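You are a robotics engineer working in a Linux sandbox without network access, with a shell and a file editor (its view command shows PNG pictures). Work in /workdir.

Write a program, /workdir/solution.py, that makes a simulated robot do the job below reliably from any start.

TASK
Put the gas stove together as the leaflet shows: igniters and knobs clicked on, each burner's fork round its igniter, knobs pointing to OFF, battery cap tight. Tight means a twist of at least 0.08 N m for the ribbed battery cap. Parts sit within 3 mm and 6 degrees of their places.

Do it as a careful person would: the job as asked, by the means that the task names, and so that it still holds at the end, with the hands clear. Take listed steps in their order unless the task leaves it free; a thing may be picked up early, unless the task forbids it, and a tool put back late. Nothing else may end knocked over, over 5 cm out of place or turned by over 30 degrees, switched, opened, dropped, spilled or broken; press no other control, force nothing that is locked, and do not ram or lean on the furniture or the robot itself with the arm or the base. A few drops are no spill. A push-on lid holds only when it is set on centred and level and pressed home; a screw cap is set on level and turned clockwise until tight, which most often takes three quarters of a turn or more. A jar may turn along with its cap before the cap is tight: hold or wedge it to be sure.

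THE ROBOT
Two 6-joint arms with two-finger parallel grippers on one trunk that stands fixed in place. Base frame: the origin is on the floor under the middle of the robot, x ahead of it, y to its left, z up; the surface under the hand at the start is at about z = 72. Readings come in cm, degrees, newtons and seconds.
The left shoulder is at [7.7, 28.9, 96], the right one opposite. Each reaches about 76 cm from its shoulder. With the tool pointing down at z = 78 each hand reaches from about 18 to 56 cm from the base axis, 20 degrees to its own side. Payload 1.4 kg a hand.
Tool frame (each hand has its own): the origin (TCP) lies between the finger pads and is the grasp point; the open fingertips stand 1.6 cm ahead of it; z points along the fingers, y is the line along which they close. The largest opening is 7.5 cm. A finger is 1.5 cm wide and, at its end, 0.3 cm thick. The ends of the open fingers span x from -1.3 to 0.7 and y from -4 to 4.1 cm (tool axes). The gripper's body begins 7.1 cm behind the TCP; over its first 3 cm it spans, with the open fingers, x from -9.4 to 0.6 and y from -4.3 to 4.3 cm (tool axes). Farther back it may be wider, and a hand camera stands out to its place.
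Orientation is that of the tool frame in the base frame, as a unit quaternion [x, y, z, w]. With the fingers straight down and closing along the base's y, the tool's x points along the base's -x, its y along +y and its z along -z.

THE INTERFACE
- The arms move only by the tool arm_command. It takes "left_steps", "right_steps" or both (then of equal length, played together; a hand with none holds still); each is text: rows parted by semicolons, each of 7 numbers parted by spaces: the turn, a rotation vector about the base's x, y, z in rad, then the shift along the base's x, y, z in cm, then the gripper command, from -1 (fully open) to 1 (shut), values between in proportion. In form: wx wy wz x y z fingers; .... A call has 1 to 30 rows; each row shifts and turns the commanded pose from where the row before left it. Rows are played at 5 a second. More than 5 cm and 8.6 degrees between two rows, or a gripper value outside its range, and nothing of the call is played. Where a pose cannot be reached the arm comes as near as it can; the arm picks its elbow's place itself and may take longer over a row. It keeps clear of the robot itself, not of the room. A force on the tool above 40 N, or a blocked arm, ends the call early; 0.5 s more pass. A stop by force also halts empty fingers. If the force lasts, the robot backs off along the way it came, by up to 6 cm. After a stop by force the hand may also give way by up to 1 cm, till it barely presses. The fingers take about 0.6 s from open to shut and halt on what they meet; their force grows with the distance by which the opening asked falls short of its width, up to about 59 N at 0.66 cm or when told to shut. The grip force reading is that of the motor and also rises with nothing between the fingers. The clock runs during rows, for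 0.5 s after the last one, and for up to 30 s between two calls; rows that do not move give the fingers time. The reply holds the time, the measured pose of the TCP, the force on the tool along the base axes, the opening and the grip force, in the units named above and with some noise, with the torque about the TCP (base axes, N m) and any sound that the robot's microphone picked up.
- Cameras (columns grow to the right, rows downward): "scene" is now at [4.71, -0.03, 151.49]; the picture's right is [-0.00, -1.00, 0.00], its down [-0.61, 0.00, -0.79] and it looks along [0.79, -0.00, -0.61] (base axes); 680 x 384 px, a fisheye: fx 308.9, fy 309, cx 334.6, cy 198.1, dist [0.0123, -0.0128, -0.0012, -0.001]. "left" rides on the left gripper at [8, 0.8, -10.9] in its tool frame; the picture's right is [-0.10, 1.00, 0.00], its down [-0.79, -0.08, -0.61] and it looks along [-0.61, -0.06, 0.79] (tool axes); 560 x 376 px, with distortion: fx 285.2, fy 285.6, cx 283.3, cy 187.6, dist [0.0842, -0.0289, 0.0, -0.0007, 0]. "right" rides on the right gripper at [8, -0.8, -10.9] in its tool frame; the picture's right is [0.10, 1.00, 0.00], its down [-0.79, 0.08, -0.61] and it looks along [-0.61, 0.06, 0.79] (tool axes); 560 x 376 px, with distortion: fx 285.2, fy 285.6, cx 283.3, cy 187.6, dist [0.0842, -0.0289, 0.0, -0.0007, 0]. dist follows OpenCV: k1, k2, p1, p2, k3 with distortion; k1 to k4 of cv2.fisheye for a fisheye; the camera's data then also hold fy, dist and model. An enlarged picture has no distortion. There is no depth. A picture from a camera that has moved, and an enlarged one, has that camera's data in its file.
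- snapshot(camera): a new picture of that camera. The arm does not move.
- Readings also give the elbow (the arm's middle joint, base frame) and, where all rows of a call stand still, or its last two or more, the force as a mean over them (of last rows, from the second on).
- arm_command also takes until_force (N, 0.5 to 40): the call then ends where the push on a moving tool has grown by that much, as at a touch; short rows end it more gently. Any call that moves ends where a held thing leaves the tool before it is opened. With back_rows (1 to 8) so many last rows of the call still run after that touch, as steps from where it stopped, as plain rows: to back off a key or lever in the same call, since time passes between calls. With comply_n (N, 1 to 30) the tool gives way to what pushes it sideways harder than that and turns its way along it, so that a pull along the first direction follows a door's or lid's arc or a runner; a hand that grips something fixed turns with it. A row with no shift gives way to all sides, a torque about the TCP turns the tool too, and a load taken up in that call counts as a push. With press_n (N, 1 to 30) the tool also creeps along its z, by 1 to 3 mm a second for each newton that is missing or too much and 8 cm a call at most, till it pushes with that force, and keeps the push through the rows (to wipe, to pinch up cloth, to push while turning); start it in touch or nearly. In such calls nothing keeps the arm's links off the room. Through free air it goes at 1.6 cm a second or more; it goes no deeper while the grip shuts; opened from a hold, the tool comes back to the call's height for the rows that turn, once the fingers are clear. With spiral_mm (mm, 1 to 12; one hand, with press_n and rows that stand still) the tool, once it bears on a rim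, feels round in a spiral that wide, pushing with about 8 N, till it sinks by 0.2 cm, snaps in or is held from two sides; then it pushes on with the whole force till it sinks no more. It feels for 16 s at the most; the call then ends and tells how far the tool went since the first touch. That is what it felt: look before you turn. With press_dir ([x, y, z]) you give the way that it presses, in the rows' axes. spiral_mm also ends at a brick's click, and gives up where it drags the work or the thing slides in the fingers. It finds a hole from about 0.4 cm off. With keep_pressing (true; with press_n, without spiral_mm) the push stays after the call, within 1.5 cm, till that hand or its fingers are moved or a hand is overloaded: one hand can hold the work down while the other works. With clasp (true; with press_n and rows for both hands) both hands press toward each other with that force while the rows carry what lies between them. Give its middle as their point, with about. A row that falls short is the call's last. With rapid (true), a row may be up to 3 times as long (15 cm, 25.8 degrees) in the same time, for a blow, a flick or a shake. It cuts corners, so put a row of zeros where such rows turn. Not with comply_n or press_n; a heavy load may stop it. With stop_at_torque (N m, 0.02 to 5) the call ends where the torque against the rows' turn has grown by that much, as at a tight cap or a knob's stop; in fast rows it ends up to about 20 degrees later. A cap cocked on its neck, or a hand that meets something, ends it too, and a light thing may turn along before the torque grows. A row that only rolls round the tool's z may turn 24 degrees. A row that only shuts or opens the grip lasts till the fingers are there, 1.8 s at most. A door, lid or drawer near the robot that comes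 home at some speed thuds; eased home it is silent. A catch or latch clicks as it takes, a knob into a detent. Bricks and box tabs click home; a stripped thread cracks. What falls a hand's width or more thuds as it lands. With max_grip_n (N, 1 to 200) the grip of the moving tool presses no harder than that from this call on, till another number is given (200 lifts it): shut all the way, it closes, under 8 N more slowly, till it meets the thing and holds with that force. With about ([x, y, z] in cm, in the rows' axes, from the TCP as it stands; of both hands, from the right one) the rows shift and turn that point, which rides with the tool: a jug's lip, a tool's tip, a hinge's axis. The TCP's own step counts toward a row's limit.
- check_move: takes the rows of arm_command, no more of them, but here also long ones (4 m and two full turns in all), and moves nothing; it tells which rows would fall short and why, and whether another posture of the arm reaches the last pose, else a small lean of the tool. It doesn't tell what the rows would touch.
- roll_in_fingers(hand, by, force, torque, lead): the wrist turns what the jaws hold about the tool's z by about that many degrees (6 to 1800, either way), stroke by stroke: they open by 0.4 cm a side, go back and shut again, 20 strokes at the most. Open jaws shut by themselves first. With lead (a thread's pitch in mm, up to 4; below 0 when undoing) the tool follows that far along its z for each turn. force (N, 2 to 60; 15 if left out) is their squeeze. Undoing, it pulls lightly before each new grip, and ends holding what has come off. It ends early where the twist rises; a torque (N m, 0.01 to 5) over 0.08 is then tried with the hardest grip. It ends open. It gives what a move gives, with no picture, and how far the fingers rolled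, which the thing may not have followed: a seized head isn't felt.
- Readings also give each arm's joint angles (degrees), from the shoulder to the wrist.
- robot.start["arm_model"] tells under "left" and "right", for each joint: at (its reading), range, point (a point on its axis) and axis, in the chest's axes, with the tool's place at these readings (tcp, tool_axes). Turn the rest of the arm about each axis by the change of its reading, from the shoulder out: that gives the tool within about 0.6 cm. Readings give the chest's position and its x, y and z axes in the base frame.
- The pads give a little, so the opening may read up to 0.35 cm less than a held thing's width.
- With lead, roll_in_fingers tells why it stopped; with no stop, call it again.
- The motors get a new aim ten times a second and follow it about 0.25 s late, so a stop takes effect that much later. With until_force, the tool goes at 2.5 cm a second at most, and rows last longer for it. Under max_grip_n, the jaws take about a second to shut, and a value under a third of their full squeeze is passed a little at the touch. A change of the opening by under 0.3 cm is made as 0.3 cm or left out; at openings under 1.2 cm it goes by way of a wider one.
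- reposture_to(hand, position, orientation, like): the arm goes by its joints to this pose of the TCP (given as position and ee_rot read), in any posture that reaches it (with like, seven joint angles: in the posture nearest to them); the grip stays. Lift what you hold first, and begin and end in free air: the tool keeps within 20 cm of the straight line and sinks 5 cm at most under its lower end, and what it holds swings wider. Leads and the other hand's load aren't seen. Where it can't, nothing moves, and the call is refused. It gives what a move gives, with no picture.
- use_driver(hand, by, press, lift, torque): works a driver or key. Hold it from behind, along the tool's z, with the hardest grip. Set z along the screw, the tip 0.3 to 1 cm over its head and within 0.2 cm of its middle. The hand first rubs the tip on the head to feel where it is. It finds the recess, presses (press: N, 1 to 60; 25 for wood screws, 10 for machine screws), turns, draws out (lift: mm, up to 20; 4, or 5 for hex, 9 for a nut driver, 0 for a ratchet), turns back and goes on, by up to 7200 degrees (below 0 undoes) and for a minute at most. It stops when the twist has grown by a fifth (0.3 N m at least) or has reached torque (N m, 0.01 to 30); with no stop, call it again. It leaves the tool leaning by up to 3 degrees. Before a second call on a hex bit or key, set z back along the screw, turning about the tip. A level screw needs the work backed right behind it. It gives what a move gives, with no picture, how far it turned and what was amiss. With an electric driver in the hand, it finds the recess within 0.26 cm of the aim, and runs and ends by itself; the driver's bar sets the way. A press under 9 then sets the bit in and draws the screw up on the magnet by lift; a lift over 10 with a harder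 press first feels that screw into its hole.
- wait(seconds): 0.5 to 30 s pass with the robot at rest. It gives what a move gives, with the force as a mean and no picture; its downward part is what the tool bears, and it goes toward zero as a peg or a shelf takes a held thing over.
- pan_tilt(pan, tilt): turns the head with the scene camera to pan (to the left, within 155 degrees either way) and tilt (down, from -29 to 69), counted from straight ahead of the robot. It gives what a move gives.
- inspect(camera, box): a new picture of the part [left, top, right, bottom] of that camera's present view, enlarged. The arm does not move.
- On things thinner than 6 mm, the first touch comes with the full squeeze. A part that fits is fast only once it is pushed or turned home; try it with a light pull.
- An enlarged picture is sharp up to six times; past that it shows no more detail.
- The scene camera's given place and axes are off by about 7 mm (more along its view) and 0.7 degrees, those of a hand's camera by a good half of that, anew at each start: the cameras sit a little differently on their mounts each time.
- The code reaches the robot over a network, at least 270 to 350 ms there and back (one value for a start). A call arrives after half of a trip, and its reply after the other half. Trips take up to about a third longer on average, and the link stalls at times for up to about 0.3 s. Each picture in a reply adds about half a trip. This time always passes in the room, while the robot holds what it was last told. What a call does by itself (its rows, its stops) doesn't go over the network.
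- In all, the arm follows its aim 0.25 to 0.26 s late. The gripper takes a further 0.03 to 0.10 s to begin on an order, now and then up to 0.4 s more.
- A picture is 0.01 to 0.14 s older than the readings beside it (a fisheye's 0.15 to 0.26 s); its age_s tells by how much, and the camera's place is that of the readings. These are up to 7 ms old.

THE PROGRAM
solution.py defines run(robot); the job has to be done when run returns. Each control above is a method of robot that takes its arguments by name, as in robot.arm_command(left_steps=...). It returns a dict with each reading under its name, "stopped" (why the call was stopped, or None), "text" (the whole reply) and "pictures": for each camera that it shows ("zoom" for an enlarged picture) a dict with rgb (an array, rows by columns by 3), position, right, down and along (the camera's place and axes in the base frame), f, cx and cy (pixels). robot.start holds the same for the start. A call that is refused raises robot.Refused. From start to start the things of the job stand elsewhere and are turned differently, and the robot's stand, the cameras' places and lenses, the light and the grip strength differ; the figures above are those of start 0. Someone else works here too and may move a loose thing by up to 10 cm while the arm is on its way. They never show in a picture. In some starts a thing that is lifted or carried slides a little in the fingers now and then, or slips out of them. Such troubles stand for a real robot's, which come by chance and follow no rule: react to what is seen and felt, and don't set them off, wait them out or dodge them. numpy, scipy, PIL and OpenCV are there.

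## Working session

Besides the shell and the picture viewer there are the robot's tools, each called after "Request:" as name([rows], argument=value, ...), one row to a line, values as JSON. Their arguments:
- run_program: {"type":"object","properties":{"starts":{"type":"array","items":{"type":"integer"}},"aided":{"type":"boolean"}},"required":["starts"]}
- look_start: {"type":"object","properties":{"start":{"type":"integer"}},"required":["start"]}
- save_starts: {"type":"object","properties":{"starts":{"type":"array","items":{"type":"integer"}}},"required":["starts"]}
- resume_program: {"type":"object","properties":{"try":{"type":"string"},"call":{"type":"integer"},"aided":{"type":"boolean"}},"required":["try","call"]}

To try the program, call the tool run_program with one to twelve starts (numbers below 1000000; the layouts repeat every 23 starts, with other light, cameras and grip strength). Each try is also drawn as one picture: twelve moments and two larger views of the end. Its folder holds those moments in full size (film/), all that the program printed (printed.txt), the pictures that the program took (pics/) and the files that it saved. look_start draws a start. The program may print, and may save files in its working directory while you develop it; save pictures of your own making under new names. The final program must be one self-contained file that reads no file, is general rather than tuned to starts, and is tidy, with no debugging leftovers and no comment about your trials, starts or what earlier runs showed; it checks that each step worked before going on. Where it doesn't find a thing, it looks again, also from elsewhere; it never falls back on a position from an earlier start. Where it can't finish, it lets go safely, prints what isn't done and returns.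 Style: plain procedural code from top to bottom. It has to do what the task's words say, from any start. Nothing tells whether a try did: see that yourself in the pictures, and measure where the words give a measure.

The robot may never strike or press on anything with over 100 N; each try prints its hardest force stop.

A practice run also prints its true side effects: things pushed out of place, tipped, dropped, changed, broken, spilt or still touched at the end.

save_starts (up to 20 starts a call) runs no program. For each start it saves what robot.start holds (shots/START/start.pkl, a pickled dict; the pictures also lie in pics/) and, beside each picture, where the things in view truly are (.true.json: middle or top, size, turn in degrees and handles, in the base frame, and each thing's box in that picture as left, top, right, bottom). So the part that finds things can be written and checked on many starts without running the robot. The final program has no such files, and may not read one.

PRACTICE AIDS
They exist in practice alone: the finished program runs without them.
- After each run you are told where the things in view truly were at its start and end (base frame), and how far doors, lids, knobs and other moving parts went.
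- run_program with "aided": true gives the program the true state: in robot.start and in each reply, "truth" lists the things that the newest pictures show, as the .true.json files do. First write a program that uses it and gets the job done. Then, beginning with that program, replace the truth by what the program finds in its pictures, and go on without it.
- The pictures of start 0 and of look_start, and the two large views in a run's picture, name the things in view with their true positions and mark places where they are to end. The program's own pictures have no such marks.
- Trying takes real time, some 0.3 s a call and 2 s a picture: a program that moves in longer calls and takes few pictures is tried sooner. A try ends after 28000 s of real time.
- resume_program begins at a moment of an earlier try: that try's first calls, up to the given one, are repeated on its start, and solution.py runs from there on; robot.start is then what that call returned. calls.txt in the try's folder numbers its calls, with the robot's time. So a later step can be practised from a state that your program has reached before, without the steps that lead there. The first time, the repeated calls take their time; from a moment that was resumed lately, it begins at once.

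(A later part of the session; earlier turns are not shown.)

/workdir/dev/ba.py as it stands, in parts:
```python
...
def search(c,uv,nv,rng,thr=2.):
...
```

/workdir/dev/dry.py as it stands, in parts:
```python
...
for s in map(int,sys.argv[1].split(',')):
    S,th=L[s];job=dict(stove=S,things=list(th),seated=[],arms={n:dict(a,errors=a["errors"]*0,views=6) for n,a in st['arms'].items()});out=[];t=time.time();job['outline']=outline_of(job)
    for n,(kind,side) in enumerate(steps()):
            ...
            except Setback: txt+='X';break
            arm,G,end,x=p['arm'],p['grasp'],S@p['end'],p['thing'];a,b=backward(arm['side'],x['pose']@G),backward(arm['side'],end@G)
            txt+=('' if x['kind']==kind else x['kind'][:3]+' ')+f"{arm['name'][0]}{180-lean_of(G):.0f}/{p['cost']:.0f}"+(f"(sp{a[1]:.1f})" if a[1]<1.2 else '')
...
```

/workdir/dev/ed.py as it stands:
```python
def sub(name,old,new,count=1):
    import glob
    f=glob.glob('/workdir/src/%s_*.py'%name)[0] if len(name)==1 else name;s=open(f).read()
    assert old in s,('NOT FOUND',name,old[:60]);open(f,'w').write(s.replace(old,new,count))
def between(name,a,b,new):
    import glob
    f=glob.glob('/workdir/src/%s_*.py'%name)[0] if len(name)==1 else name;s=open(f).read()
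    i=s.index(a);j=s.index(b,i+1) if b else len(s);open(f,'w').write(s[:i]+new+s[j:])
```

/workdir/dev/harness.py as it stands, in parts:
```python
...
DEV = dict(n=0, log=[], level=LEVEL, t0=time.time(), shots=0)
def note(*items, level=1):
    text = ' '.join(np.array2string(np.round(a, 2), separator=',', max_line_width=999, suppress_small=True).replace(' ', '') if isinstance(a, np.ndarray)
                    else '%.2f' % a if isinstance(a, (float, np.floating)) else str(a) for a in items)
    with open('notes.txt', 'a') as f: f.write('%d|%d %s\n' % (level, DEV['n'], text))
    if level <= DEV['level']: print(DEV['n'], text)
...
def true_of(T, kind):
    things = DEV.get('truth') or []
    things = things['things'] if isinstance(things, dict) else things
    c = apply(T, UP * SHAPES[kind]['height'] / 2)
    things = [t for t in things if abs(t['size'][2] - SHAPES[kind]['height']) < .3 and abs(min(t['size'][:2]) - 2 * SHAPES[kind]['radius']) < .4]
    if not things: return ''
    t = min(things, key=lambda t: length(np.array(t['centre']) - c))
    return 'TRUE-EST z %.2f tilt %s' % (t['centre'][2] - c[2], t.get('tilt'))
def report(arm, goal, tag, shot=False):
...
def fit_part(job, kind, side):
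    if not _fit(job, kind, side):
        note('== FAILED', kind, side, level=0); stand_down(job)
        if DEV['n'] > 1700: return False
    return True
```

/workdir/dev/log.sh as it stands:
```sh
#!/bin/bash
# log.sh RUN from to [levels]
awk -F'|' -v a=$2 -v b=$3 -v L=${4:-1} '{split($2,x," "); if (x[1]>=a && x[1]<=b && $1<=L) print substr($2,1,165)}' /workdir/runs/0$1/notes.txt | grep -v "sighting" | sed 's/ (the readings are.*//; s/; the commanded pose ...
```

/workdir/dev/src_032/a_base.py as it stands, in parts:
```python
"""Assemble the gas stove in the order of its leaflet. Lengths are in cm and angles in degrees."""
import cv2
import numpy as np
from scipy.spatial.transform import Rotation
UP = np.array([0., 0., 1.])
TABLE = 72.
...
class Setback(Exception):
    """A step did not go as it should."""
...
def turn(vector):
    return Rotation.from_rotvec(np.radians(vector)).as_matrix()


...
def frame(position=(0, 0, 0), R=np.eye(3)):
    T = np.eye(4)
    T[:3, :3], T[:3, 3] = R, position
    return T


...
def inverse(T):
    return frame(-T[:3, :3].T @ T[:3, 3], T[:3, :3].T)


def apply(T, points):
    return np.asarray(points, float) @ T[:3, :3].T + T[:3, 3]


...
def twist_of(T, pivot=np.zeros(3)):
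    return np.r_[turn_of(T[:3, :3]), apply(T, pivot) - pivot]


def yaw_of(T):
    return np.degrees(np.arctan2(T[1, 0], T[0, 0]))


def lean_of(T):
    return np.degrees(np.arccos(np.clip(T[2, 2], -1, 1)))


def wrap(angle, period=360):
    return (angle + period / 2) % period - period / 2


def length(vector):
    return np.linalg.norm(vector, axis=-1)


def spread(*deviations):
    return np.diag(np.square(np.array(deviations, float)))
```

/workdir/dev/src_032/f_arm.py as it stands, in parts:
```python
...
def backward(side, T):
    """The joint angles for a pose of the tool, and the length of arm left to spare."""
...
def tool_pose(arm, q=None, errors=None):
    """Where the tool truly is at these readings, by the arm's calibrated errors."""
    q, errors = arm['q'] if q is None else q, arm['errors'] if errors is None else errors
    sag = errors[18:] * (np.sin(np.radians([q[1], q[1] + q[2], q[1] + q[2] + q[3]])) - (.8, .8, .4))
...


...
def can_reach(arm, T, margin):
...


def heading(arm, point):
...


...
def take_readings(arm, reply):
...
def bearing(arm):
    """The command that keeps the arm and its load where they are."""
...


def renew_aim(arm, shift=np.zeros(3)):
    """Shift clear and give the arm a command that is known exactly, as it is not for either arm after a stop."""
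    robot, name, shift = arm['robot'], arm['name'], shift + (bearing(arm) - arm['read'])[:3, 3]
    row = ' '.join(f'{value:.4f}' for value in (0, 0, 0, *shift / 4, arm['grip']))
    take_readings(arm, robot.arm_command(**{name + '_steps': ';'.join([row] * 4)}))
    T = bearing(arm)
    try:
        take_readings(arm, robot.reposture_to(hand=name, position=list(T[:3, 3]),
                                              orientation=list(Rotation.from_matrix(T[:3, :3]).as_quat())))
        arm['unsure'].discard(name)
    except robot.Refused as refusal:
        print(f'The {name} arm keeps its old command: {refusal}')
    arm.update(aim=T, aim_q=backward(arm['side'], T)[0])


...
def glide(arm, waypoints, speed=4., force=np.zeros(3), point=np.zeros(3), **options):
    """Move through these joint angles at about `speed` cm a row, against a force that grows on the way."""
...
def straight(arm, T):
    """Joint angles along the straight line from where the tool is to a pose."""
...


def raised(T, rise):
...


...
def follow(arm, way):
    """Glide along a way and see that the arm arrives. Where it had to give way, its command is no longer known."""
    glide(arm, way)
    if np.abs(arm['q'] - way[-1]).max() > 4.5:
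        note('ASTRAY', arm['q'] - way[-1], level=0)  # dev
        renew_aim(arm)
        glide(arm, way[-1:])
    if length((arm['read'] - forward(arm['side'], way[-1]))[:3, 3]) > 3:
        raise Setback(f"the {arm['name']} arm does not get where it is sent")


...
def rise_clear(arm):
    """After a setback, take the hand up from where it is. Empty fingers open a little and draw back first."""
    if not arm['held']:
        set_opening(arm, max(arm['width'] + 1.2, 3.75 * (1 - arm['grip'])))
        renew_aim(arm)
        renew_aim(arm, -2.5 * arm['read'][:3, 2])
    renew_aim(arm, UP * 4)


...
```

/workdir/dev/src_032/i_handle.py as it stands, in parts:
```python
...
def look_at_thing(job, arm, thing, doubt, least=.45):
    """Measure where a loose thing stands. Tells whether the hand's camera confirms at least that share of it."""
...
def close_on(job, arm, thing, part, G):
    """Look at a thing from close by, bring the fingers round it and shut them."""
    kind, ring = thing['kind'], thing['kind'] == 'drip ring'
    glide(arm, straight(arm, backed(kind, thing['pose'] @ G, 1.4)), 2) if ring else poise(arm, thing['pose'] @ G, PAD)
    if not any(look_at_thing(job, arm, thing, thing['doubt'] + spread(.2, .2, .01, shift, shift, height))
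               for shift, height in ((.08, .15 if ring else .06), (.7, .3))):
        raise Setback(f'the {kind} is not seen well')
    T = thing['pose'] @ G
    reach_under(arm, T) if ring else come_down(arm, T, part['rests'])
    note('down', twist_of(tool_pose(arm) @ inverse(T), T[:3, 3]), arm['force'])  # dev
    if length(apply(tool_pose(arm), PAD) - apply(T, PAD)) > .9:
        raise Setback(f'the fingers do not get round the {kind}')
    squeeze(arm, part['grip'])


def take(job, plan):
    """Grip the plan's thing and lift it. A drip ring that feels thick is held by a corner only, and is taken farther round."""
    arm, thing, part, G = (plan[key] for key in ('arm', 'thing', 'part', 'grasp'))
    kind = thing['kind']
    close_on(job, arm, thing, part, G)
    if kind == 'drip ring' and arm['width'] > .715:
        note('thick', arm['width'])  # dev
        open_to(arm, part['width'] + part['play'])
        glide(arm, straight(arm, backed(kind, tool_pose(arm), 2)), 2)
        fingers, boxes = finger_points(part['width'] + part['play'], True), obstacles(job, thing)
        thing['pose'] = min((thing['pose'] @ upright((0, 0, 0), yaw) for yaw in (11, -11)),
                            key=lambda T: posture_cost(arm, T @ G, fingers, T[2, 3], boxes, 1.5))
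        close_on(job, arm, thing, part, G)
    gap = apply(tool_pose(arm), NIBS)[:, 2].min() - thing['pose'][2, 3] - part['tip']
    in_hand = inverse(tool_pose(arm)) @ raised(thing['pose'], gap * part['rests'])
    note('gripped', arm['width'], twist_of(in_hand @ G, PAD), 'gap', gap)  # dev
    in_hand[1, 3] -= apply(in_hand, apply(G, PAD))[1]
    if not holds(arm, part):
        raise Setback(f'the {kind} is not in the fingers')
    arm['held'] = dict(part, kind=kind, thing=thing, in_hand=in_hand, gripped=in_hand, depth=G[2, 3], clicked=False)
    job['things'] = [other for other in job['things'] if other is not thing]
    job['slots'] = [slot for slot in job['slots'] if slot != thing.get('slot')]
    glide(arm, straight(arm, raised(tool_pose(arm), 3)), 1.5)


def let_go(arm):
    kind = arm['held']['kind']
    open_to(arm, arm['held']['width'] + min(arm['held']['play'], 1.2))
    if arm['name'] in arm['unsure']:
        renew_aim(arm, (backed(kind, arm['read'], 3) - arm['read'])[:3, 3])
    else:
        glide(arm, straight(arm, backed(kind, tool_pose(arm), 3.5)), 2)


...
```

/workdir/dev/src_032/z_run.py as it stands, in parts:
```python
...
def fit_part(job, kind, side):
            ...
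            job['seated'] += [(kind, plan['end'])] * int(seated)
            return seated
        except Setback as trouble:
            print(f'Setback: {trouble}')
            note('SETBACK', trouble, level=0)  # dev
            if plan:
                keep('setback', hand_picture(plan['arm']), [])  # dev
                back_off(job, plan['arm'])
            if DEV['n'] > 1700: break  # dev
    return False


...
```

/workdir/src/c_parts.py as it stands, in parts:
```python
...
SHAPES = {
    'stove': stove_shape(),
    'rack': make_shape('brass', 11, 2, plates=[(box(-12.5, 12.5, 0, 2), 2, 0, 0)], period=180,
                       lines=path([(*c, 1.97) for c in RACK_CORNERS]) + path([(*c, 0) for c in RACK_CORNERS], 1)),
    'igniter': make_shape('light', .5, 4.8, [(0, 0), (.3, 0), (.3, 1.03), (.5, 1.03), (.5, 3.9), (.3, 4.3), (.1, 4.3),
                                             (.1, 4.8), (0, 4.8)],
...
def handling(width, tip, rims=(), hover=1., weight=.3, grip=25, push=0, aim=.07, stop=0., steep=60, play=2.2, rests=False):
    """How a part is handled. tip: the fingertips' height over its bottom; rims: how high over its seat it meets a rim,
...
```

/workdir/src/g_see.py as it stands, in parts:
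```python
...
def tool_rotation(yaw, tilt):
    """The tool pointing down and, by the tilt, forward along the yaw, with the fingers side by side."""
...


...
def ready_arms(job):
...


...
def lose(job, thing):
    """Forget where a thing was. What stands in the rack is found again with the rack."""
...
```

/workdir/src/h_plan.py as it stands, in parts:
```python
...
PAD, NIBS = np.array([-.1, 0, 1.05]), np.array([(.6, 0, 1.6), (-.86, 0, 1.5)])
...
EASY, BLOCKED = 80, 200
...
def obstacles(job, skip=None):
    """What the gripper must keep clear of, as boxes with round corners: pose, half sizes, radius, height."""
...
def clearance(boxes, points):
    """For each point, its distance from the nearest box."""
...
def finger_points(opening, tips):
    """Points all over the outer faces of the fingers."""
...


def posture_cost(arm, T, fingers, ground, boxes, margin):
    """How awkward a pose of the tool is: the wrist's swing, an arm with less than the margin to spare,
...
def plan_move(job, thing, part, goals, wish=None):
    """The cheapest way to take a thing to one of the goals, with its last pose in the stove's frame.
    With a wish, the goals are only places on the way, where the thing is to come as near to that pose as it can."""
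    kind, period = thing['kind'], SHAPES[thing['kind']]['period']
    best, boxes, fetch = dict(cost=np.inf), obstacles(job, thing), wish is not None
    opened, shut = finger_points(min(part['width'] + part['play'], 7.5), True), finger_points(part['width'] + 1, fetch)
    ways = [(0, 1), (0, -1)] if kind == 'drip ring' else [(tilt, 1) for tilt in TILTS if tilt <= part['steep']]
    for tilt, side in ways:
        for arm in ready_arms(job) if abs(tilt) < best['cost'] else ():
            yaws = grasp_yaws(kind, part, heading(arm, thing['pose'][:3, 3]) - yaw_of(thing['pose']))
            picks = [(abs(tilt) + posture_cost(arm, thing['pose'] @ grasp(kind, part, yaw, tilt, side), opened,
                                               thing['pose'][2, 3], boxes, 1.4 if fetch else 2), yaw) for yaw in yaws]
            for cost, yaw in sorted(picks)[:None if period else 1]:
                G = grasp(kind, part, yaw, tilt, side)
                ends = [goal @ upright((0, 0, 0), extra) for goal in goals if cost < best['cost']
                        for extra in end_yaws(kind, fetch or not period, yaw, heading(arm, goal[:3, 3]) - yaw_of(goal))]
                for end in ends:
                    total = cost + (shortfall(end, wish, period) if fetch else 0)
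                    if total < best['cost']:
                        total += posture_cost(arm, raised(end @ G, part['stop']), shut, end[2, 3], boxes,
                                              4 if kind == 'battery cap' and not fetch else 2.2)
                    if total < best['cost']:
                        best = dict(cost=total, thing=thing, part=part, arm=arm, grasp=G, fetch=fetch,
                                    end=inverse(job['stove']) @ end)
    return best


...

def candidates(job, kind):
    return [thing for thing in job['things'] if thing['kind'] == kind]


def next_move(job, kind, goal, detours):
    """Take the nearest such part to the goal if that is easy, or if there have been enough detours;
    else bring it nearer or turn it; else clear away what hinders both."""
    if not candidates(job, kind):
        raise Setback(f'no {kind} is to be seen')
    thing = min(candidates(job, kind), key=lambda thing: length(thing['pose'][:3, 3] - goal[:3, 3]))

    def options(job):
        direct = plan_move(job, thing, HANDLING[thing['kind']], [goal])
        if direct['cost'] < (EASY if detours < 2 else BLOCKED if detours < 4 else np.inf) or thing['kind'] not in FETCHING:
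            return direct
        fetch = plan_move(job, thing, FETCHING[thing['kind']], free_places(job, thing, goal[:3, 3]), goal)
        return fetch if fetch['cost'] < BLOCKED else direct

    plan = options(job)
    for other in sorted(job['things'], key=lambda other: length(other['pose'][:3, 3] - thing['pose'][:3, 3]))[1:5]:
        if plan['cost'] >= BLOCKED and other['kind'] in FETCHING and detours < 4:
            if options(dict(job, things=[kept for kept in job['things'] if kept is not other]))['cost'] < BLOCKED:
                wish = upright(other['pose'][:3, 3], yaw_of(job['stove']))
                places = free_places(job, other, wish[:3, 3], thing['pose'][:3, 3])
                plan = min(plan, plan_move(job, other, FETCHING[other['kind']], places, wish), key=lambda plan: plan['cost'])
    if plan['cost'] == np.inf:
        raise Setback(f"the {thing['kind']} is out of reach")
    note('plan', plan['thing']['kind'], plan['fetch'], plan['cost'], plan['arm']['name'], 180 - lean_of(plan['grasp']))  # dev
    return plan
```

```bash
cd /workdir/dev; python - <<'E'
from ed import *
sub('a','import cv2\n','from itertools import product\n\nimport cv2\n')
sub('h','''def candidates(job, kind):''','''def plan_drag(job, thing):
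    """The easiest way to pull a thing nearer with the back of a finger pressed on its top: the hand,
    laid on its side, reaches farther like that than for a grip."""
    shape, place, boxes = SHAPES[thing['kind']], thing['pose'][:3, 3], obstacles(job, thing)
    hand = np.vstack([finger_points(0, True), list(product((-9.4, -6, -2.7, .6), (-4.3, 4.3), (-7.1, -10)))])
    plans = []
    for arm, tilt, side, swing in product(ready_arms(job), range(50, 71, 4), (1, -1), (0, 15, 30)):
        ahead = heading(arm, place) - side * swing
        R = tool_rotation(ahead, tilt) @ turn(UP * 90 * side)
        nib = place + turn(UP * ahead) @ (shape['radius'] + .3, 0, shape['height'] - .15)
        T = frame(nib - R @ (-.2, -.32 * side, 1.55), R)
        start = tilt + posture_cost(arm, T, hand, TABLE, boxes, 2.6)
        for aside in (0, -20, 20, -40, 40) if start < np.inf else ():
            pull = turn(UP * (ahead + aside)) @ (-5, 0, 0)
            room = clearance(boxes, place + np.outer((.3, .65, 1), pull)).min() - shape['radius']
            cost = start + abs(aside) / 2 + posture_cost(arm, frame(pull) @ T, hand, TABLE, boxes, 2.6)
            plans.append(dict(cost=cost + 10 * max(2.5 - room, 0) + BLOCKED * (room < .3), thing=thing, arm=arm, pull=pull,
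                              part=handling(0, shape['height'], play=0, rests=True), grasp=inverse(thing['pose']) @ T, fetch=True))
    return min([dict(cost=np.inf)] + plans, key=lambda plan: plan['cost'])


def candidates(job, kind):''')
sub('h','''        return fetch if fetch['cost'] < BLOCKED else direct
''','''        if SHAPES[thing['kind']]['radius'] < 3 and not (fetch['cost'] < BLOCKED and can_reach(fetch['arm'], thing['pose'] @ fetch['grasp'], 2)):
            drag = plan_drag(job, thing)
            fetch = drag if drag['cost'] < BLOCKED else fetch
        return fetch if fetch['cost'] < BLOCKED else direct
''')
sub('h','''    if plan['cost'] == np.inf:
''','''    if plan['cost'] == np.inf:
        lose(job, thing)
''')
sub('i','''def let_go(arm):''','''def drag(job, plan):
    """Press a finger on the plan's thing and pull it nearer."""
    arm, thing = plan['arm'], plan['thing']
    close_on(job, arm, thing, plan['part'], plan['grasp'])
    start = tool_pose(arm)
    glide(arm, straight(arm, frame(plan['pull']) @ start), .7, -UP * 3, PAD)
    note('dragged', twist_of(tool_pose(arm) @ inverse(start), apply(start, PAD)), arm['force'])  # dev
    thing['pose'] = frame((apply(tool_pose(arm), PAD) - apply(start, PAD)) * (1, 1, 0)) @ thing['pose']
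    del thing['doubt']
    glide(arm, straight(arm, raised(tool_pose(arm), 3)), 1.5)
    look_at_thing(job, arm, dict(thing), spread(.4,.4,20 if thing['kind']=='knob' else .01,1.2,1.2,.2))  # dev


def let_go(arm):''')
sub('z','''                take(job, plan)
''','''                if 'pull' in plan:
                    drag(job, plan)
                    detours += 1
                    continue
                take(job, plan)
''')
sub('i','''    kind, ring = thing['kind'], thing['kind'] == 'drip ring'
''','''    kind, ring, yaw = thing['kind'], thing['kind'] == 'drip ring', yaw_of(thing['pose'])
''')
sub('i','''    T = thing['pose'] @ G
    reach_under''','''    T = thing['pose'] @ G
    if abs(wrap(yaw_of(thing['pose']) - yaw)) > 15 or not can_reach(arm, T, 0):
        raise Setback(f'the {kind} does not stand as it seemed to')
    reach_under''')
between('f','def renew_aim','    T = bearing(arm)\n    try','''def renew_aim(arm, shift=np.zeros(3)):
    """Shift clear and give the arm a command that is known exactly, as it is not for either arm after a stop."""
    robot, name, shift = arm['robot'], arm['name'], shift + (bearing(arm) - arm['read'])[:3, 3]
    shift -= turn(UP * heading(arm, arm['read'][:3, 3]))[:, 0] * np.clip(1 - backward(arm['side'], frame(shift) @ arm['read'])[1], 0, 2)
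    rows = [' '.join(f'{value:.4f}' for value in (0, 0, 0, *shift * share, arm['grip'])) for share in (0, 0, .25, .25, .25, .25)]
    take_readings(arm, robot.arm_command(**{name + '_steps': ';'.join(rows)}))
''')
sub('f','''        renew_aim(arm)
        renew_aim(arm, -2.5''','''        renew_aim(arm, -2.5''')
sub('z',"if DEV['n'] > 1700: break","if DEV['n'] > 1100: break")
sub('/workdir/dev/harness.py',"DEV['n'] > 1700","DEV['n'] > 1100")
sub('/workdir/dev/dry.py',"""            arm,G,end,x=""","""            if 'pull' in p:
                x=p['thing'];txt+=f"DRAG{p['arm']['name'][0]}{180-lean_of(p['grasp']):.0f}/{p['cost']:.0f}(sp{backward(p['arm']['side'],x['pose']@p['grasp'])[1]:.1f})>"
                job['things']=[y for y in job['things'] if y is not x]+[dict(kind=x['kind'],pose=frame(p['pull'])@x['pose'])];continue
            arm,G,end,x=""")
sub('/workdir/dev/dry.py',"seated=[],","seated=[],lost=[],")
E
grep -n "grep\|==" /workdir/runs/032_start6/notes.txt | tail -5; grep "== " /workdir/runs/032_start8/notes.txt | tail -2
(python dry.py 0,1,2,3,4 & python dry.py 5,6,7,8,10; wait) | sed 's/ [0-9]:[^ ]*//g; s/ 1[0-4]:[^ ]*//g'
```

```text
646:0|500 ==  17 battery cap 0 t 1390
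691:0|545 == FAILED battery cap 0
693:0|546 ==  18 pan support -1 t 1525
726:0|572 ==  19 pan support 1 t 1602
758:0|598 ==  end t 1673
0|639 ==  19 pan support 1 t 2090
0|661 ==  end t 2154
0 17 stove 61,6 15:DRAGl50/78(sp6.7)>l30/50@-16,-10,6>l10/16 16:r35/55@16,-9,6>r20/31 17:DRAGr70/106(sp2.0)>DRAGr50/77(sp3.9)>r54/85@-5,-10,6>l20/34 18:l30/46 19:r45/75
5 20 stove 61,4 15:DRAGl54/74(sp2.6)>DRAGl50/68(sp6.6)>l30/76(sp1.2) 16:r51/118@16,-10,6>r15/24 17:pan r10/34(sp1.2)@40,-12,0>DRAGr62/81(sp2.9)>DRAGr50/68(sp5.5)>r30/30 18:l35/61 19:r35/61
1 14 stove 63,4 15:l30/61@-16,-10,6>l15/20 16:DRAGr54/106(sp2.5)>r40/68@16,-10,6>r20/31 17:r35/39 18:l40/63 19:r40/66
6 18 stove 61,5 15:l35/54@-16,-10,6>l10/13 16:DRAGr50/68(sp7.3)>r30/64 17:DRAGr62/113(sp1.9)>DRAGr50/73(sp4.2)>DRAGr50/86(sp9.1)>r35/71 18:l35/57 19:r35/57
2 11 stove 57,21 15:l45/90@-16,-10,6>l0/1 16:r30/65@27,-10,0>l30/57 17:DRAGr70/124(sp2.4)>r54/68@-5,-9,6>l0/4 18:l45/73 19:r48/78
7 10 stove 58,3 15:DRAGl50/68(sp7.7)>l30/47 16:X 17:DRAGr54/73(sp3.3)>r35/65(sp1.0) 18:l40/63 19:r30/41
3 16 stove 56,4 15:DRAGl50/68(sp4.2)>DRAGl50/68(sp9.1)>l25/41 16:DRAGr50/75(sp7.3)>DRAGr50/76(sp12.2)>r15/36 17:DRAGr70/104(sp2.5)>r48/55@-5,-9,6>l15/23 18:l25/46 19:r25/43
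8 14 stove 57,8 15:l45/71@-28,1,0>l10/14 16:DRAGr50/68(sp9.8)>r30/57 17:DRAGr70/90(sp2.6)>DRAGr50/70(sp4.4)>r35/72 18:l25/44 19:r35/57
10 9 stove 42,39 15:DRAGl50/96(sp8.4)>DRAGl50/99(sp12.1)>l25/52 16:l20/29 17:l35/57 18:l48/67 19:l10/23
4 14 stove 62,7 15:l45/65@-28,-9,0>l10/14 16:r35/74@16,-10,6>r25/38 17:DRAGr66/85(sp2.9)>r45/47@-5,-9,6>l20/32 18:l35/60 19:r40/65
```

```bash
cd /workdir/dev; python - <<'E'
from ed import *
sub('h',"boxes, 1.4 if fetch else 2), yaw)","boxes, 2), yaw)")
sub('h','''        if SHAPES[thing['kind']]['radius'] < 3 and not (fetch['cost'] < BLOCKED and can_reach(fetch['arm'], thing['pose'] @ fetch['grasp'], 2)):
''','''        sure = fetch['cost'] < BLOCKED and can_reach(fetch['arm'], thing['pose'] @ fetch['grasp'], 1.7)
        if SHAPES[thing['kind']]['radius'] < 3 and not sure:
''')
E
(python dry.py 0,1,2,3,4 & python dry.py 5,6,7,8,10; wait) 
```

```text
0 14 stove 61,6 0:l25/25 1:r40/40 2:l30/32 3:r45/45 4:l52/37 5:r52/37 6:l30/34 7:r45/71 8:l35/35 9:r45/45 10:l35/46 11:l51/70 12:l5/12 13:r20/20 14:l20/20 15:l40/70@-16,-10,6>l10/16 16:r35/55@16,-9,6>r20/31 17:DRAGr70/106(sp2.0)>r51/72@-5,-10,6>l20/34 18:l30/46 19:r45/75
5 16 stove 61,4 0:l25/25 1:r35/35 2:l35/35 3:r40/40 4:l52/37 5:l52/30 6:l35/65 7:r20/54@5,-10,6>r40/69 8:l35/35 9:r40/40 10:l35/44 11:r40/65 12:l10/10 13:r15/15 14:l20/20 15:l54/106@-16,-10,6>l10/15 16:r51/118@16,-10,6>r15/24 17:pan r15/34@40,-12,0>r56/71@-5,-9,6>r30/31 18:l35/61 19:r35/58
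1 14 stove 63,4 0:l30/30 1:r35/39 2:l40/44 3:r45/46 4:l52/40 5:r52/35 6:l40/54 7:r45/72 8:l40/40 9:r45/45 10:l40/65 11:r45/58 12:l15/21 13:r20/20 14:l20/20 15:l30/61@-16,-10,6>l15/20 16:DRAGr54/106(sp2.5)>r45/77@16,-10,6>r20/31 17:r35/39 18:l40/63 19:r40/66
6 16 stove 61,5 0:l30/30 1:r35/35 2:l35/35 3:r40/44 4:l52/41 5:r52/37 6:DRAGl50/75(sp16.5)>l0/23@-16,-10,6>l35/41 7:r40/53 8:l35/37 9:r40/40 10:l35/53 11:r40/45 12:l10/10 13:r20/20 14:l20/20 15:l35/54@-16,-10,6>l10/13 16:r40/89@16,-10,6>r20/30 17:DRAGr62/113(sp1.9)>r48/58@-5,-10,6>l20/32 18:l35/57 19:r35/57
2 11 stove 57,21 0:l10/10 1:l20/20 2:l20/20 3:l30/30 4:l52/32 5:l52/25 6:l20/28 7:l45/72 8:l20/20 9:l30/30 10:l20/20 11:l30/30 12:l0/0 13:l0/4 14:l0/0 15:l45/90@-16,-10,6>l0/1 16:r30/65@27,-10,0>l30/57 17:DRAGr70/124(sp2.4)>r54/68@-5,-9,6>l0/4 18:l45/73 19:r48/78
7 10 stove 58,3 0:l20/20 1:r25/25 2:l30/30 3:r30/30 4:l52/37 5:r52/33 6:l30/42 7:r30/40 8:l30/30 9:r35/35 10:l30/33 11:l48/48 12:l0/4 13:r10/14 14:l15/15 15:l40/61@-16,-9,6>l5/9 16:X 17:r51/57@-5,-10,6>r25/25 18:l40/63 19:r30/41
3 12 stove 56,4 0:l15/18 1:r25/25 2:l25/25 3:r30/30 4:l52/39 5:l52/30 6:l25/28 7:r30/42 8:l25/25 9:r30/30 10:l25/25 11:r30/41 12:l0/2 13:r5/5 14:l10/10 15:l48/75@-28,-9,0>l0/2 16:r40/74@16,-9,6>r5/11 17:DRAGr70/104(sp2.5)>r48/55@-5,-9,6>l15/23 18:l25/46 19:r25/43
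8 12 stove 57,8 0:l15/15 1:r30/31 2:l20/20 3:r40/40 4:l52/38 5:r52/35 6:l20/24 7:r40/63 8:l25/25 9:r40/40 10:l25/31 11:l45/45 12:l0/3 13:r15/15 14:l5/10 15:l45/71@-28,1,0>l10/14 16:r35/67@16,-9,6>r15/24 17:DRAGr70/90(sp2.6)>r48/55@-5,-10,6>l10/21 18:l25/44 19:r35/57
10 7 stove 42,39 0:l0/1 1:l6/10 2:l0/0 3:l12/15 4:l52/38 5:r52/40 6:l20/31 7:l0/13 8:l0/0 9:l0/0 10:l0/0 11:l12/12 12:l0/0 13:l23/248 14:l0/4 15:l40/73@-16,-10,6>l0/6 16:l20/29 17:l35/57 18:l48/67 19:l10/23
4 13 stove 62,7 0:l25/26 1:r40/40 2:l35/35 3:r45/48 4:l52/41 5:r52/36 6:l40/74 7:r45/76 8:l35/39 9:r45/51 10:l35/45 11:l51/51 12:l10/10 13:r20/20 14:l15/15 15:l45/65@-28,-9,0>l10/14 16:r35/74@16,-10,6>r25/38 17:r58/70@-5,-9,6>l20/32 18:l35/60 19:r40/65
```

```bash
cd /workdir/dev; python - <<'E'
from ed import *
sub('h','''        if SHAPES[thing['kind']]['radius'] < 3 and not sure:
''','''        if far and not sure:
''')
sub('h','''
    def options(job):''','''    far = SHAPES[kind]['radius'] < 3 and length(np.abs(thing['pose'][:2, 3]) - (6, 30)) > 64

    def options(job):''')
E
cd ..; python dev/build.py --from 32 500 start6 --level 2 UNTIL=17 "SKIP=()"
```

```text
built 1840 lines
```

Request:
resume_program(try="032_start6", call=500, aided=true)

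```text
start 6: the program ran to its end; ended at 1245 s after 115 calls; force stops 0; side effects: none; picture: runs/033_start6/film.png
truly, at the start (base frame, cm): cream gas stove middle [61.1, 4.7, 75.9], turned -95.0 degrees; brass mixer tube middle [34.7, 15.2, 74.6], turned -70.0 degrees; drip ring middle [40.6, 53.3, 72.9], turned -76.0 degrees; large burner head middle [57.7, 31.9, 73.4], turned -89.0 degrees; large flame ring middle [45.7, 33.1, 72.6], turned -92.0 degrees; large burner cap middle [36.8, 36.1, 72.7], turned -57.0 degrees; black pan support middle [62.2, 49.8, 74.4], turned -113.0 degrees; chrome knob bezel middle [34.2, 26.3, 72.4], turned -88.0 degrees; brass mixer tube middle [41.6, -3.6, 74.6], turned -70.0 degrees; drip ring middle [42.4, -43.2, 72.9], turned -83.0 degrees; small burner head middle [59.0, -22.4, 73.4], turned -101.0 degrees; small flame ring middle [51.0, -24.2, 72.6], turned -78.0 degrees; small burner cap middle [41.6, -27.0, 72.7], turned -125.0 degrees; black pan support middle [61.6, -37.4, 74.4], turned -90.0 degrees; chrome knob bezel middle [38.9, -18.9, 72.4], turned -99.0 degrees; green igniter battery middle [38.2, 5.8, 75.1], turned -70.0 degrees
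truly, at the end (base frame, cm): cream gas stove middle [61.1, 4.7, 75.9], turned -95.0 degrees; drip ring middle [65.5, 15.4, 78.0], turned -101.0 degrees; large burner head middle [64.6, 15.5, 78.6], turned -95.0 degrees; large flame ring middle [65.3, 15.5, 80.2], turned -111.0 degrees; large burner cap middle [65.2, 15.4, 81.0], turned -82.0 degrees; black pan support middle [62.2, 49.8, 74.4], turned -113.0 degrees; chrome knob bezel middle [53.6, 16.5, 78.6], turned -95.0 degrees; drip ring middle [63.9, -4.5, 78.0], turned -112.0 degrees; small burner head middle [63.0, -4.4, 78.6], turned -95.0 degrees; small flame ring middle [63.7, -4.6, 80.2], turned -62.0 degrees; small burner cap middle [63.6, -4.6, 81.0], turned -148.0 degrees; black pan support middle [61.6, -37.4, 74.4], turned -90.0 degrees; chrome knob bezel middle [52.0, -3.5, 78.6], turned -88.0 degrees; black stove knob middle [53.7, 16.5, 80.4], turned -95.0 degrees; white igniter middle [60.7, -4.2, 78.2], turned -88.0 degrees; black stove knob middle [52.1, -3.5, 80.4], turned -94.0 degrees
,0.95] turn [-0.31,-0.07,0.05] F [-0.,0.,-2.] w 2.92 
547 stove 0.80 [0.28,0.22,0.02,-0.04,0.05,-0.15] [0.69,1.17,1.54,0.48,0.28,0.41]
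547    entered off [0.11,0.02,0.62] turn [-0.21,-0.02,0.19] F [-2.,2.,6.] w 2.92 
548 stroke 0 10 0.12 lag [-0.36,-0.14,-0.01,0.05,-0.,0.] [0.09,0.19,0.08] [-8.2,3.2,0.2] 2.92
551 settled 0 off 0.10 dz -0.27 turn [-0.13,0.46,0.15]
552 regrip [0.1,-0.47,-0.05,0.1,0.04,0.22]
555 stroke 1 17 0.12 lag [-0.32,0.35,-0.11,0.04,-0.05,-0.42] [0.07,0.16,0.04] [-3.4,0.7,0.5] 2.92
558 settled 0 off 0.09 dz -0.23 turn [0.04,0.25,0.3]
558 regrip [-0.04,-0.25,-0.3,0.04,0.05,0.23]
561 stroke 2 17 0.12 lag [-0.86,0.12,0.27,0.04,-0.15,0.11] [0.06,0.22,0.04] [-8.8,2.8,2.] 2.91
564 settled 0 off 0.04 dz -0.15 turn [-0.28,0.15,0.25]
564 regrip [0.28,-0.15,-0.25,0.05,0.02,0.15]
567 stroke 3 17 0.12 lag [-0.63,-0.16,0.24,0.03,-0.06,0.06] [0.01,0.14,0.09] [-8.4,2.9,1.7] 2.95
570 settled 0 off 0.04 dz -0.22 turn [0.2,0.19,0.21]
570 regrip [-0.2,-0.19,-0.21,0.1,-0.01,0.22]
573 stroke 4 17 0.12 lag [-0.53,0.08,0.19,0.02,-0.14,0.12] [0.1,0.14,0.06] [-9.4,1.9,1.1] 2.90
576 settled 0 off 0.05 dz -0.20 turn [0.09,0.15,0.2]
576 regrip [-0.09,-0.15,-0.2,0.1,-0.01,0.2]
579 stroke 5 17 0.12 lag [-0.37,-0.14,-0.01,0.01,-0.11,0.11] [0.09,0.01,0.04] [-7.9,2.6,1.6] 2.95
582 settled 0 off 0.14 dz -0.21 turn [-0.17,-0.05,0.03]
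582 regrip [0.17,0.05,-0.03,0.09,0.1,0.21]
585 stroke 6 17 0.12 lag [-0.61,0.,0.21,0.02,-0.16,0.11] [0.08,0.07,0.08] [-8.7,2.6,2.] 2.90
589 settled 1 off 0.14 dz -0.50 turn [0.62,0.09,0.05]
590 regrip [-0.15,0.68,-0.05,0.11,0.06,-0.3]
593 stroke 7 17 0.12 lag [-0.02,0.18,0.09,0.04,-0.07,-0.39] [0.11,0.2,0.08] [-8.2,1.8,0.6] 2.95
596 settled 0 off 0.10 dz -0.22 turn [0.02,0.01,0.17]
596 regrip [-0.02,-0.01,-0.17,0.12,0.05,0.22]
599 STOP stopped in row 7 (left hand): the torque grew by the amount asked; the commanded pose is now the measured one
599 turned 41.12 0.12
599 stroke 8 17 0.18 lag [-0.55,-0.63,94.99,0.42,-0.2,0.21] [-0.05,-0.02,-0.22] [-2.7,1.,1.2] 2.90
604 settled 0 off 0.15 dz -0.35 turn [0.05,0.03,0.07]
605 regrip [-0.1,0.06,0.08,-0.06,0.05,0.2]
608 STOP stopped in row 4 (left hand): the torque grew by the amount asked; the commanded pose is now the measured one
608 turned 10.87 0.18
613 stove 0.87 [0.25,0.29,0.16,0.11,0.14,-0.05] [0.73,1.08,1.18,0.3,0.31,0.32]
614 seated battery cap 0.80 [1.07,1.08,0.07,-0.03,0.03,0.06]
614    truth 
614 ==  end t 1682
Not done: the pan support on the left
Not done: the pan support on the right
```

```bash
cd /workdir/dev; ./log.sh 33_start6 500 545 3 | head -70; python show.py 33_start6 4 340 thing
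```

```text
500 ==  17 battery cap 0 t 1141
500 plan battery cap True 129.79 right 66.00
502 thing battery cap 0.81 [0.25,0.15,0.,0.24,0.13,-0.09] -0.10
504 thing battery cap 0.80 [0.11,0.05,0.,0.04,0.12,-0.05] -0.15
504 settled 0 off 0.11 dz -1.33 turn [-0.28,0.56,0.08]
505 lower 1.88 1.59 1.50 71.97
505 down [0.17,0.61,-0.12,-0.15,-0.07,-0.25] [-9.3,-1.,4.8]
508 dragged [-0.12,-1.08,-0.94,-4.47,1.11,0.18] [8.,-0.8,-0.8]
510 thing battery cap 0.80 [0.27,0.12,-0.,0.39,-0.11,-0.05] -0.20
510 plan battery cap True 64.83 right 51.00
512 thing battery cap 0.83 [-0.23,0.05,0.,0.43,-0.66,0.09] -0.07
514 thing battery cap 0.88 [-0.08,-0.04,0.,0.02,0.05,0.03] -0.04
514 settled 0 off 0.08 dz -1.03 turn [-0.28,0.7,-0.4]
515 lower 1.03 1.38 0.70 66.48
515 down [0.25,0.55,0.2,-0.04,0.17,-0.34] [-11.4,-1.2,3.1]
517 gripped 2.91 [0.26,-0.57,-0.01,-0.33,-0.15,-0.14] gap -0.34
520 lower 1.28 0.70 1.50 60.39
523 ==  fetched t 1204
523 plan battery cap False 32.20 left 20.00
526 thing battery cap 0.78 [-0.12,-0.12,0.,0.05,0.34,-0.05] 6.15
528 thing battery cap 0.71 [0.02,-0.07,0.,0.05,0.01,-0.01] 6.14
529 pulse [0.3,0.3,0.] [0.01,0.35,0.06]
530 pulse [0.24,0.38,0.] [0.44,0.39,-0.05]
530 settled 2 off 0.09 dz -1.15 turn [-0.31,1.27,0.13]
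531 lower 1.15 1.17 0.70 48.71
531 down [0.94,0.06,-0.09,-0.12,-0.05,-0.03] [-0.4,0.5,2.1]
533 gripped 2.92 [0.92,0.3,-0.41,-0.16,-0.11,-0.15] gap -0.20
536 held 0.72 [-0.21,0.2,0.09,0.07,0.01,0.02]
536 held 0.73 [-0.24,0.39,0.09,0.06,0.01,0.03]
536 held 0.72 [-0.27,0.4,0.04,0.06,0.01,0.03]
537 stove 0.87 [0.11,0.11,-0.11,-0.07,-0.09,-0.07]
539 pulse [0.14,-0.4,0.] [-0.07,-0.6,0.02]
539 settled 1 off 0.07 dz -1.19 turn [1.,1.35,-0.16]
539    aimed off [0.42,0.02,3.19] turn [-0.27,-1.66,0.16] F [5.,-2.,0.] w 2.92 
540 lower 1.94 2.40 2.50 51.51
541 stove 0.82 [0.23,0.1,0.05,-0.03,0.02,-0.11]
541    entered off [-0.39,-0.04,0.81] turn [-0.42,0.99,0.04] F [1.,-1.,2.] w 2.92 
542 stove 0.80 [0.23,0.09,0.07,-0.03,0.01,-0.11]
543 pulse [-1.,0.,0.] [-1.69,0.05,-0.05]
544 pulse [0.83,-0.,0.] [1.11,0.03,0.07]
545 pulse [-0.26,-0.,0.] [-0.48,0.03,-0.01]
545 settled 3 off 0.03 dz -0.30 turn [0.31,-0.08,-0.05]
545    aimed off [0.13,0.,0.95] turn [-0.31,-0.07,0.05] F [-0.,0.,-2.] w 2.92 
```

View /tmp/m.png

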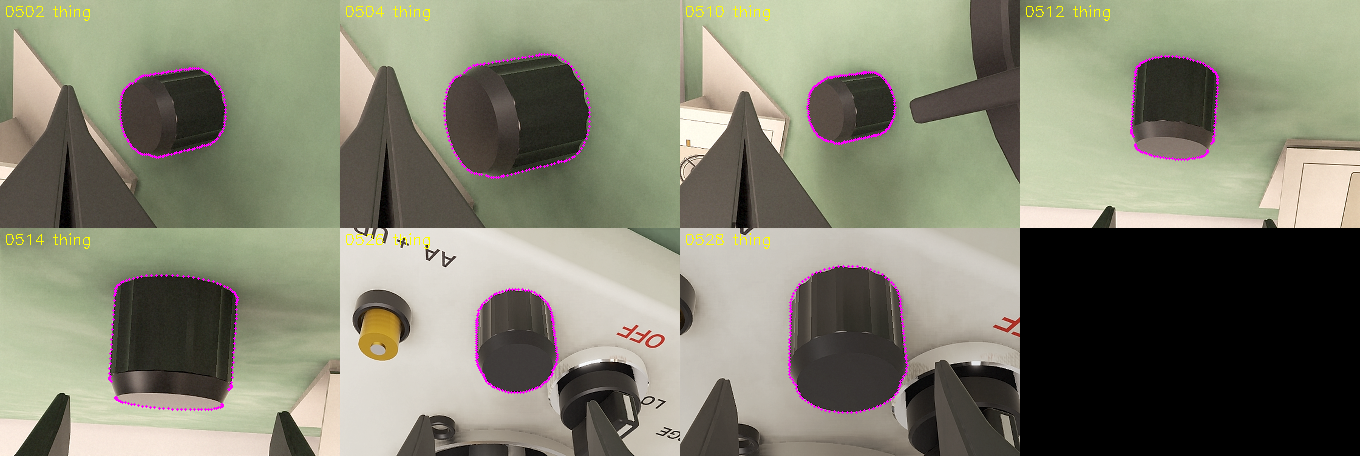

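```bash
cd /workdir/runs; for d in 02[4-9]_* 03[0-2]_*; do [ -f $d/notes.txt ] && grep -A1 " seated " $d/notes.txt | grep -v '^--' | paste - - | sed "s/^/$d /"; done | sed 's/1|//g; s/TRUE-EST//; s/[0-9]*    truth//' | awk '{k=""; for(i=4;i<=NF;i++){ if($i ~ /^[01]\.[0-9][0-9]$/){sh=$i;break}; k=k" "$i}; print k, "|", $0}' | sort -s -t'|' -k1,1 > /tmp/seated.txt; wc -l /tmp/seated.txt; python - <<'E'
import re,collections,numpy as np
D=collections.defaultdict(list)
for l in open('/tmp/seated.txt'):
    k=l.split('|')[0].strip();m=re.search(r'(\S+) (\d+) seated .* ([01]\.\d\d) \[([^\]]*)\](.*)',l)
    if not m: print('??',l[:100]);continue
    D[k].append((float(m[3]),np.array(eval('['+m[4]+']')),m[5].strip(),m[1],m[2]))
for k,v in D.items():
    sh=np.array([a[0] for a in v]);X=np.array([a[1] for a in v])
    print(k,len(v),'share',np.sort(sh)[:4],np.median(sh),'max',np.abs(X).max(0))
    for a in v:
        t=re.search(r'z (\S+) tilt (\S+)',a[2])
        if (t and (abs(float(t[1]))>.2 or t[2] not in('0','1','2','None'))) or np.linalg.norm(a[1][3:])>.25 or a[0]<.55: print('     ',a)
E
```

```text
154 /tmp/seated.txt
battery 10 share [0.69 0.81 0.81 0.82] 0.825 max [2.81 1.4  0.33 0.05 0.16 0.28]
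      (0.69, array([ 2.81, -1.4 ,  0.14,  0.05,  0.16,  0.28]), 'z 0.01 tilt 0', '027_start2', '600')
battery cap 9 share [0.74 0.8  0.8  0.8 ] 0.8 max [1.11 1.48 0.73 0.07 0.04 0.09]
      (0.8, array([ 0.65, -0.11, -0.73, -0.01,  0.03,  0.04]), 'z -6.20 tilt 0', '024_start0', '244')
      (0.8, array([ 1.11,  0.29,  0.14, -0.01,  0.04,  0.03]), 'z 0.90 tilt 0', '027_start2', '824')
      (0.87, array([ 0.41, -0.63, -0.03,  0.06, -0.01,  0.05]), 'z 0.90 tilt 0', '027_start4', '866')
      (0.81, array([ 0.02,  0.29,  0.6 , -0.02,  0.01,  0.05]), 'z 0.90 tilt 0', '027_start5', '788')
bezel 14 share [0.71 0.8  0.82 0.83] 0.835 max [0.42 0.24 0.01 0.04 0.07 0.06]
drip ring 19 share [0.63 0.78 0.79 0.8 ] 0.84 max [1.01 0.47 0.82 0.15 0.1  0.06]
igniter 11 share [0.88 0.88 0.89 0.89] 0.91 max [0.94 0.59 0.07 0.03 0.02 0.08]
      (0.91, array([ 0.66, -0.09, -0.01, -0.03,  0.01,  0.03]), 'z -3.10 tilt 0', '027_start4', '60')
      (0.91, array([ 0.94,  0.59, -0.  , -0.02,  0.02, -0.  ]), 'z -3.10 tilt 0', '027_start4', '89')
      (0.88, array([ 0.88, -0.43,  0.03, -0.01,  0.01,  0.03]), 'z -3.10 tilt 0', '027_start5', '63')
      (0.92, array([ 0.55,  0.22, -0.01, -0.01,  0.01,  0.02]), 'z -3.10 tilt 0', '027_start5', '88')
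      (0.89, array([ 0.47,  0.05,  0.02, -0.02, -0.  ,  0.04]), 'z -3.10 tilt 0', '032_start6', '61')
      (0.91, array([ 0.46,  0.26,  0.  , -0.01,  0.  , -0.  ]), 'z -3.10 tilt 0', '032_start6', '82')
      (0.89, array([ 0.33, -0.22,  0.02, -0.02,  0.  ,  0.03]), 'z -3.10 tilt 0', '032_start8', '63')
      (0.88, array([ 0.83,  0.31, -0.02, -0.01,  0.02,  0.02]), 'z -3.10 tilt 0', '032_start8', '85')
knob 12 share [0.73 0.75 0.75 0.77] 0.795 max [0.44 0.97 1.78 0.03 0.03 0.05]
large burner cap 7 share [0.44 0.83 0.84 0.84] 0.84 max [4.22 1.29 1.59 0.09 0.16 0.13]
      (0.44, array([ 4.22, -1.29,  1.59,  0.03, -0.  ,  0.12]), 'z -1.01 tilt 26', '032_start10', '1089')
large burner head 8 share [0.35 0.35 0.77 0.77] 0.775 max [2.08 7.42 3.36 0.23 0.15 1.02]
      (0.35, array([ 2.08,  4.88, -2.57, -0.2 , -0.15, -0.65]), 'z -0.06 tilt 8', '032_start10', '380')
      (0.35, array([ 1.05,  7.42, -3.36, -0.23, -0.15, -1.02]), 'z -0.06 tilt 8', '032_start10', '383')
large flame ring 8 share [0.34 0.35 0.66 0.83] 0.855 max [5.37 3.17 0.23 0.14 0.2  0.58]
      (0.34, array([-1.14,  3.17, -0.23, -0.14, -0.2 , -0.58]), 'z -0.91 tilt 33', '032_start10', '947')
      (0.35, array([-5.37, -0.11, -0.19, -0.12, -0.09,  0.07]), 'z -0.91 tilt 33', '032_start10', '950')
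mixer tube 12 share [0.76 0.8  0.82 0.85] 0.87 max [1.99 0.82 0.05 0.05 0.06 0.06]
pan support 18 share [0.44 0.82 0.84 0.84] 0.86 max [1.38 2.38 5.27 0.16 0.18 0.59]
      (0.44, array([-1.38, -2.38, -5.27,  0.16, -0.17, -0.59]), 'z -0.05 tilt 0', '024_start1', '454')
small burner cap 11 share [0.57 0.79 0.83 0.85] 0.86 max [5.17 1.58 2.58 0.08 0.37 1.01]
      (0.83, array([-2.03, -1.47, -0.03,  0.06, -0.14, -1.01]), 'z -1.01 tilt 2', '027_start4', '478')
      (0.91, array([ 5.17, -1.58, -1.44, -0.04,  0.23,  0.75]), 'z 0.39 tilt 12', '032_start10', '1112')
      (0.92, array([ 1.64, -1.52,  1.03, -0.06,  0.2 ,  0.68]), 'z 0.39 tilt 12', '032_start10', '1115')
      (0.85, array([-0.16, -0.16,  0.29, -0.01, -0.37, -0.09]), 'z -0.01 tilt 0', '032_start10', '1190')
      (0.57, array([ 1.1 ,  0.84, -0.63, -0.05, -0.28, -0.63]), 'z -0.01 tilt 0', '032_start10', '1193')
      (0.87, array([-1.43,  0.28, -2.58, -0.05, -0.31,  0.  ]), 'z -0.01 tilt 0', '032_start10', '1225')
small burner head 7 share [0.74 0.81 0.81 0.82] 0.82 max [0.42 0.27 0.94 0.08 0.23 0.45]
      (0.82, array([ 0.42,  0.02,  0.74, -0.03, -0.23, -0.45]), 'z 0.04 tilt 0', '027_start10', '1694')
small flame ring 8 share [0.43 0.78 0.82 0.91] 0.91 max [3.68 4.22 0.29 0.15 0.21 0.57]
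      (0.78, array([-2.03,  0.14, -0.03, -0.02, -0.21, -0.32]), 'z 0.09 tilt 0', '027_start10', '1944')
      (0.43, array([-3.68, -4.22, -0.17,  0.06, -0.06, -0.57]), 'z -2.71 tilt 29', '027_start4', '395')
```

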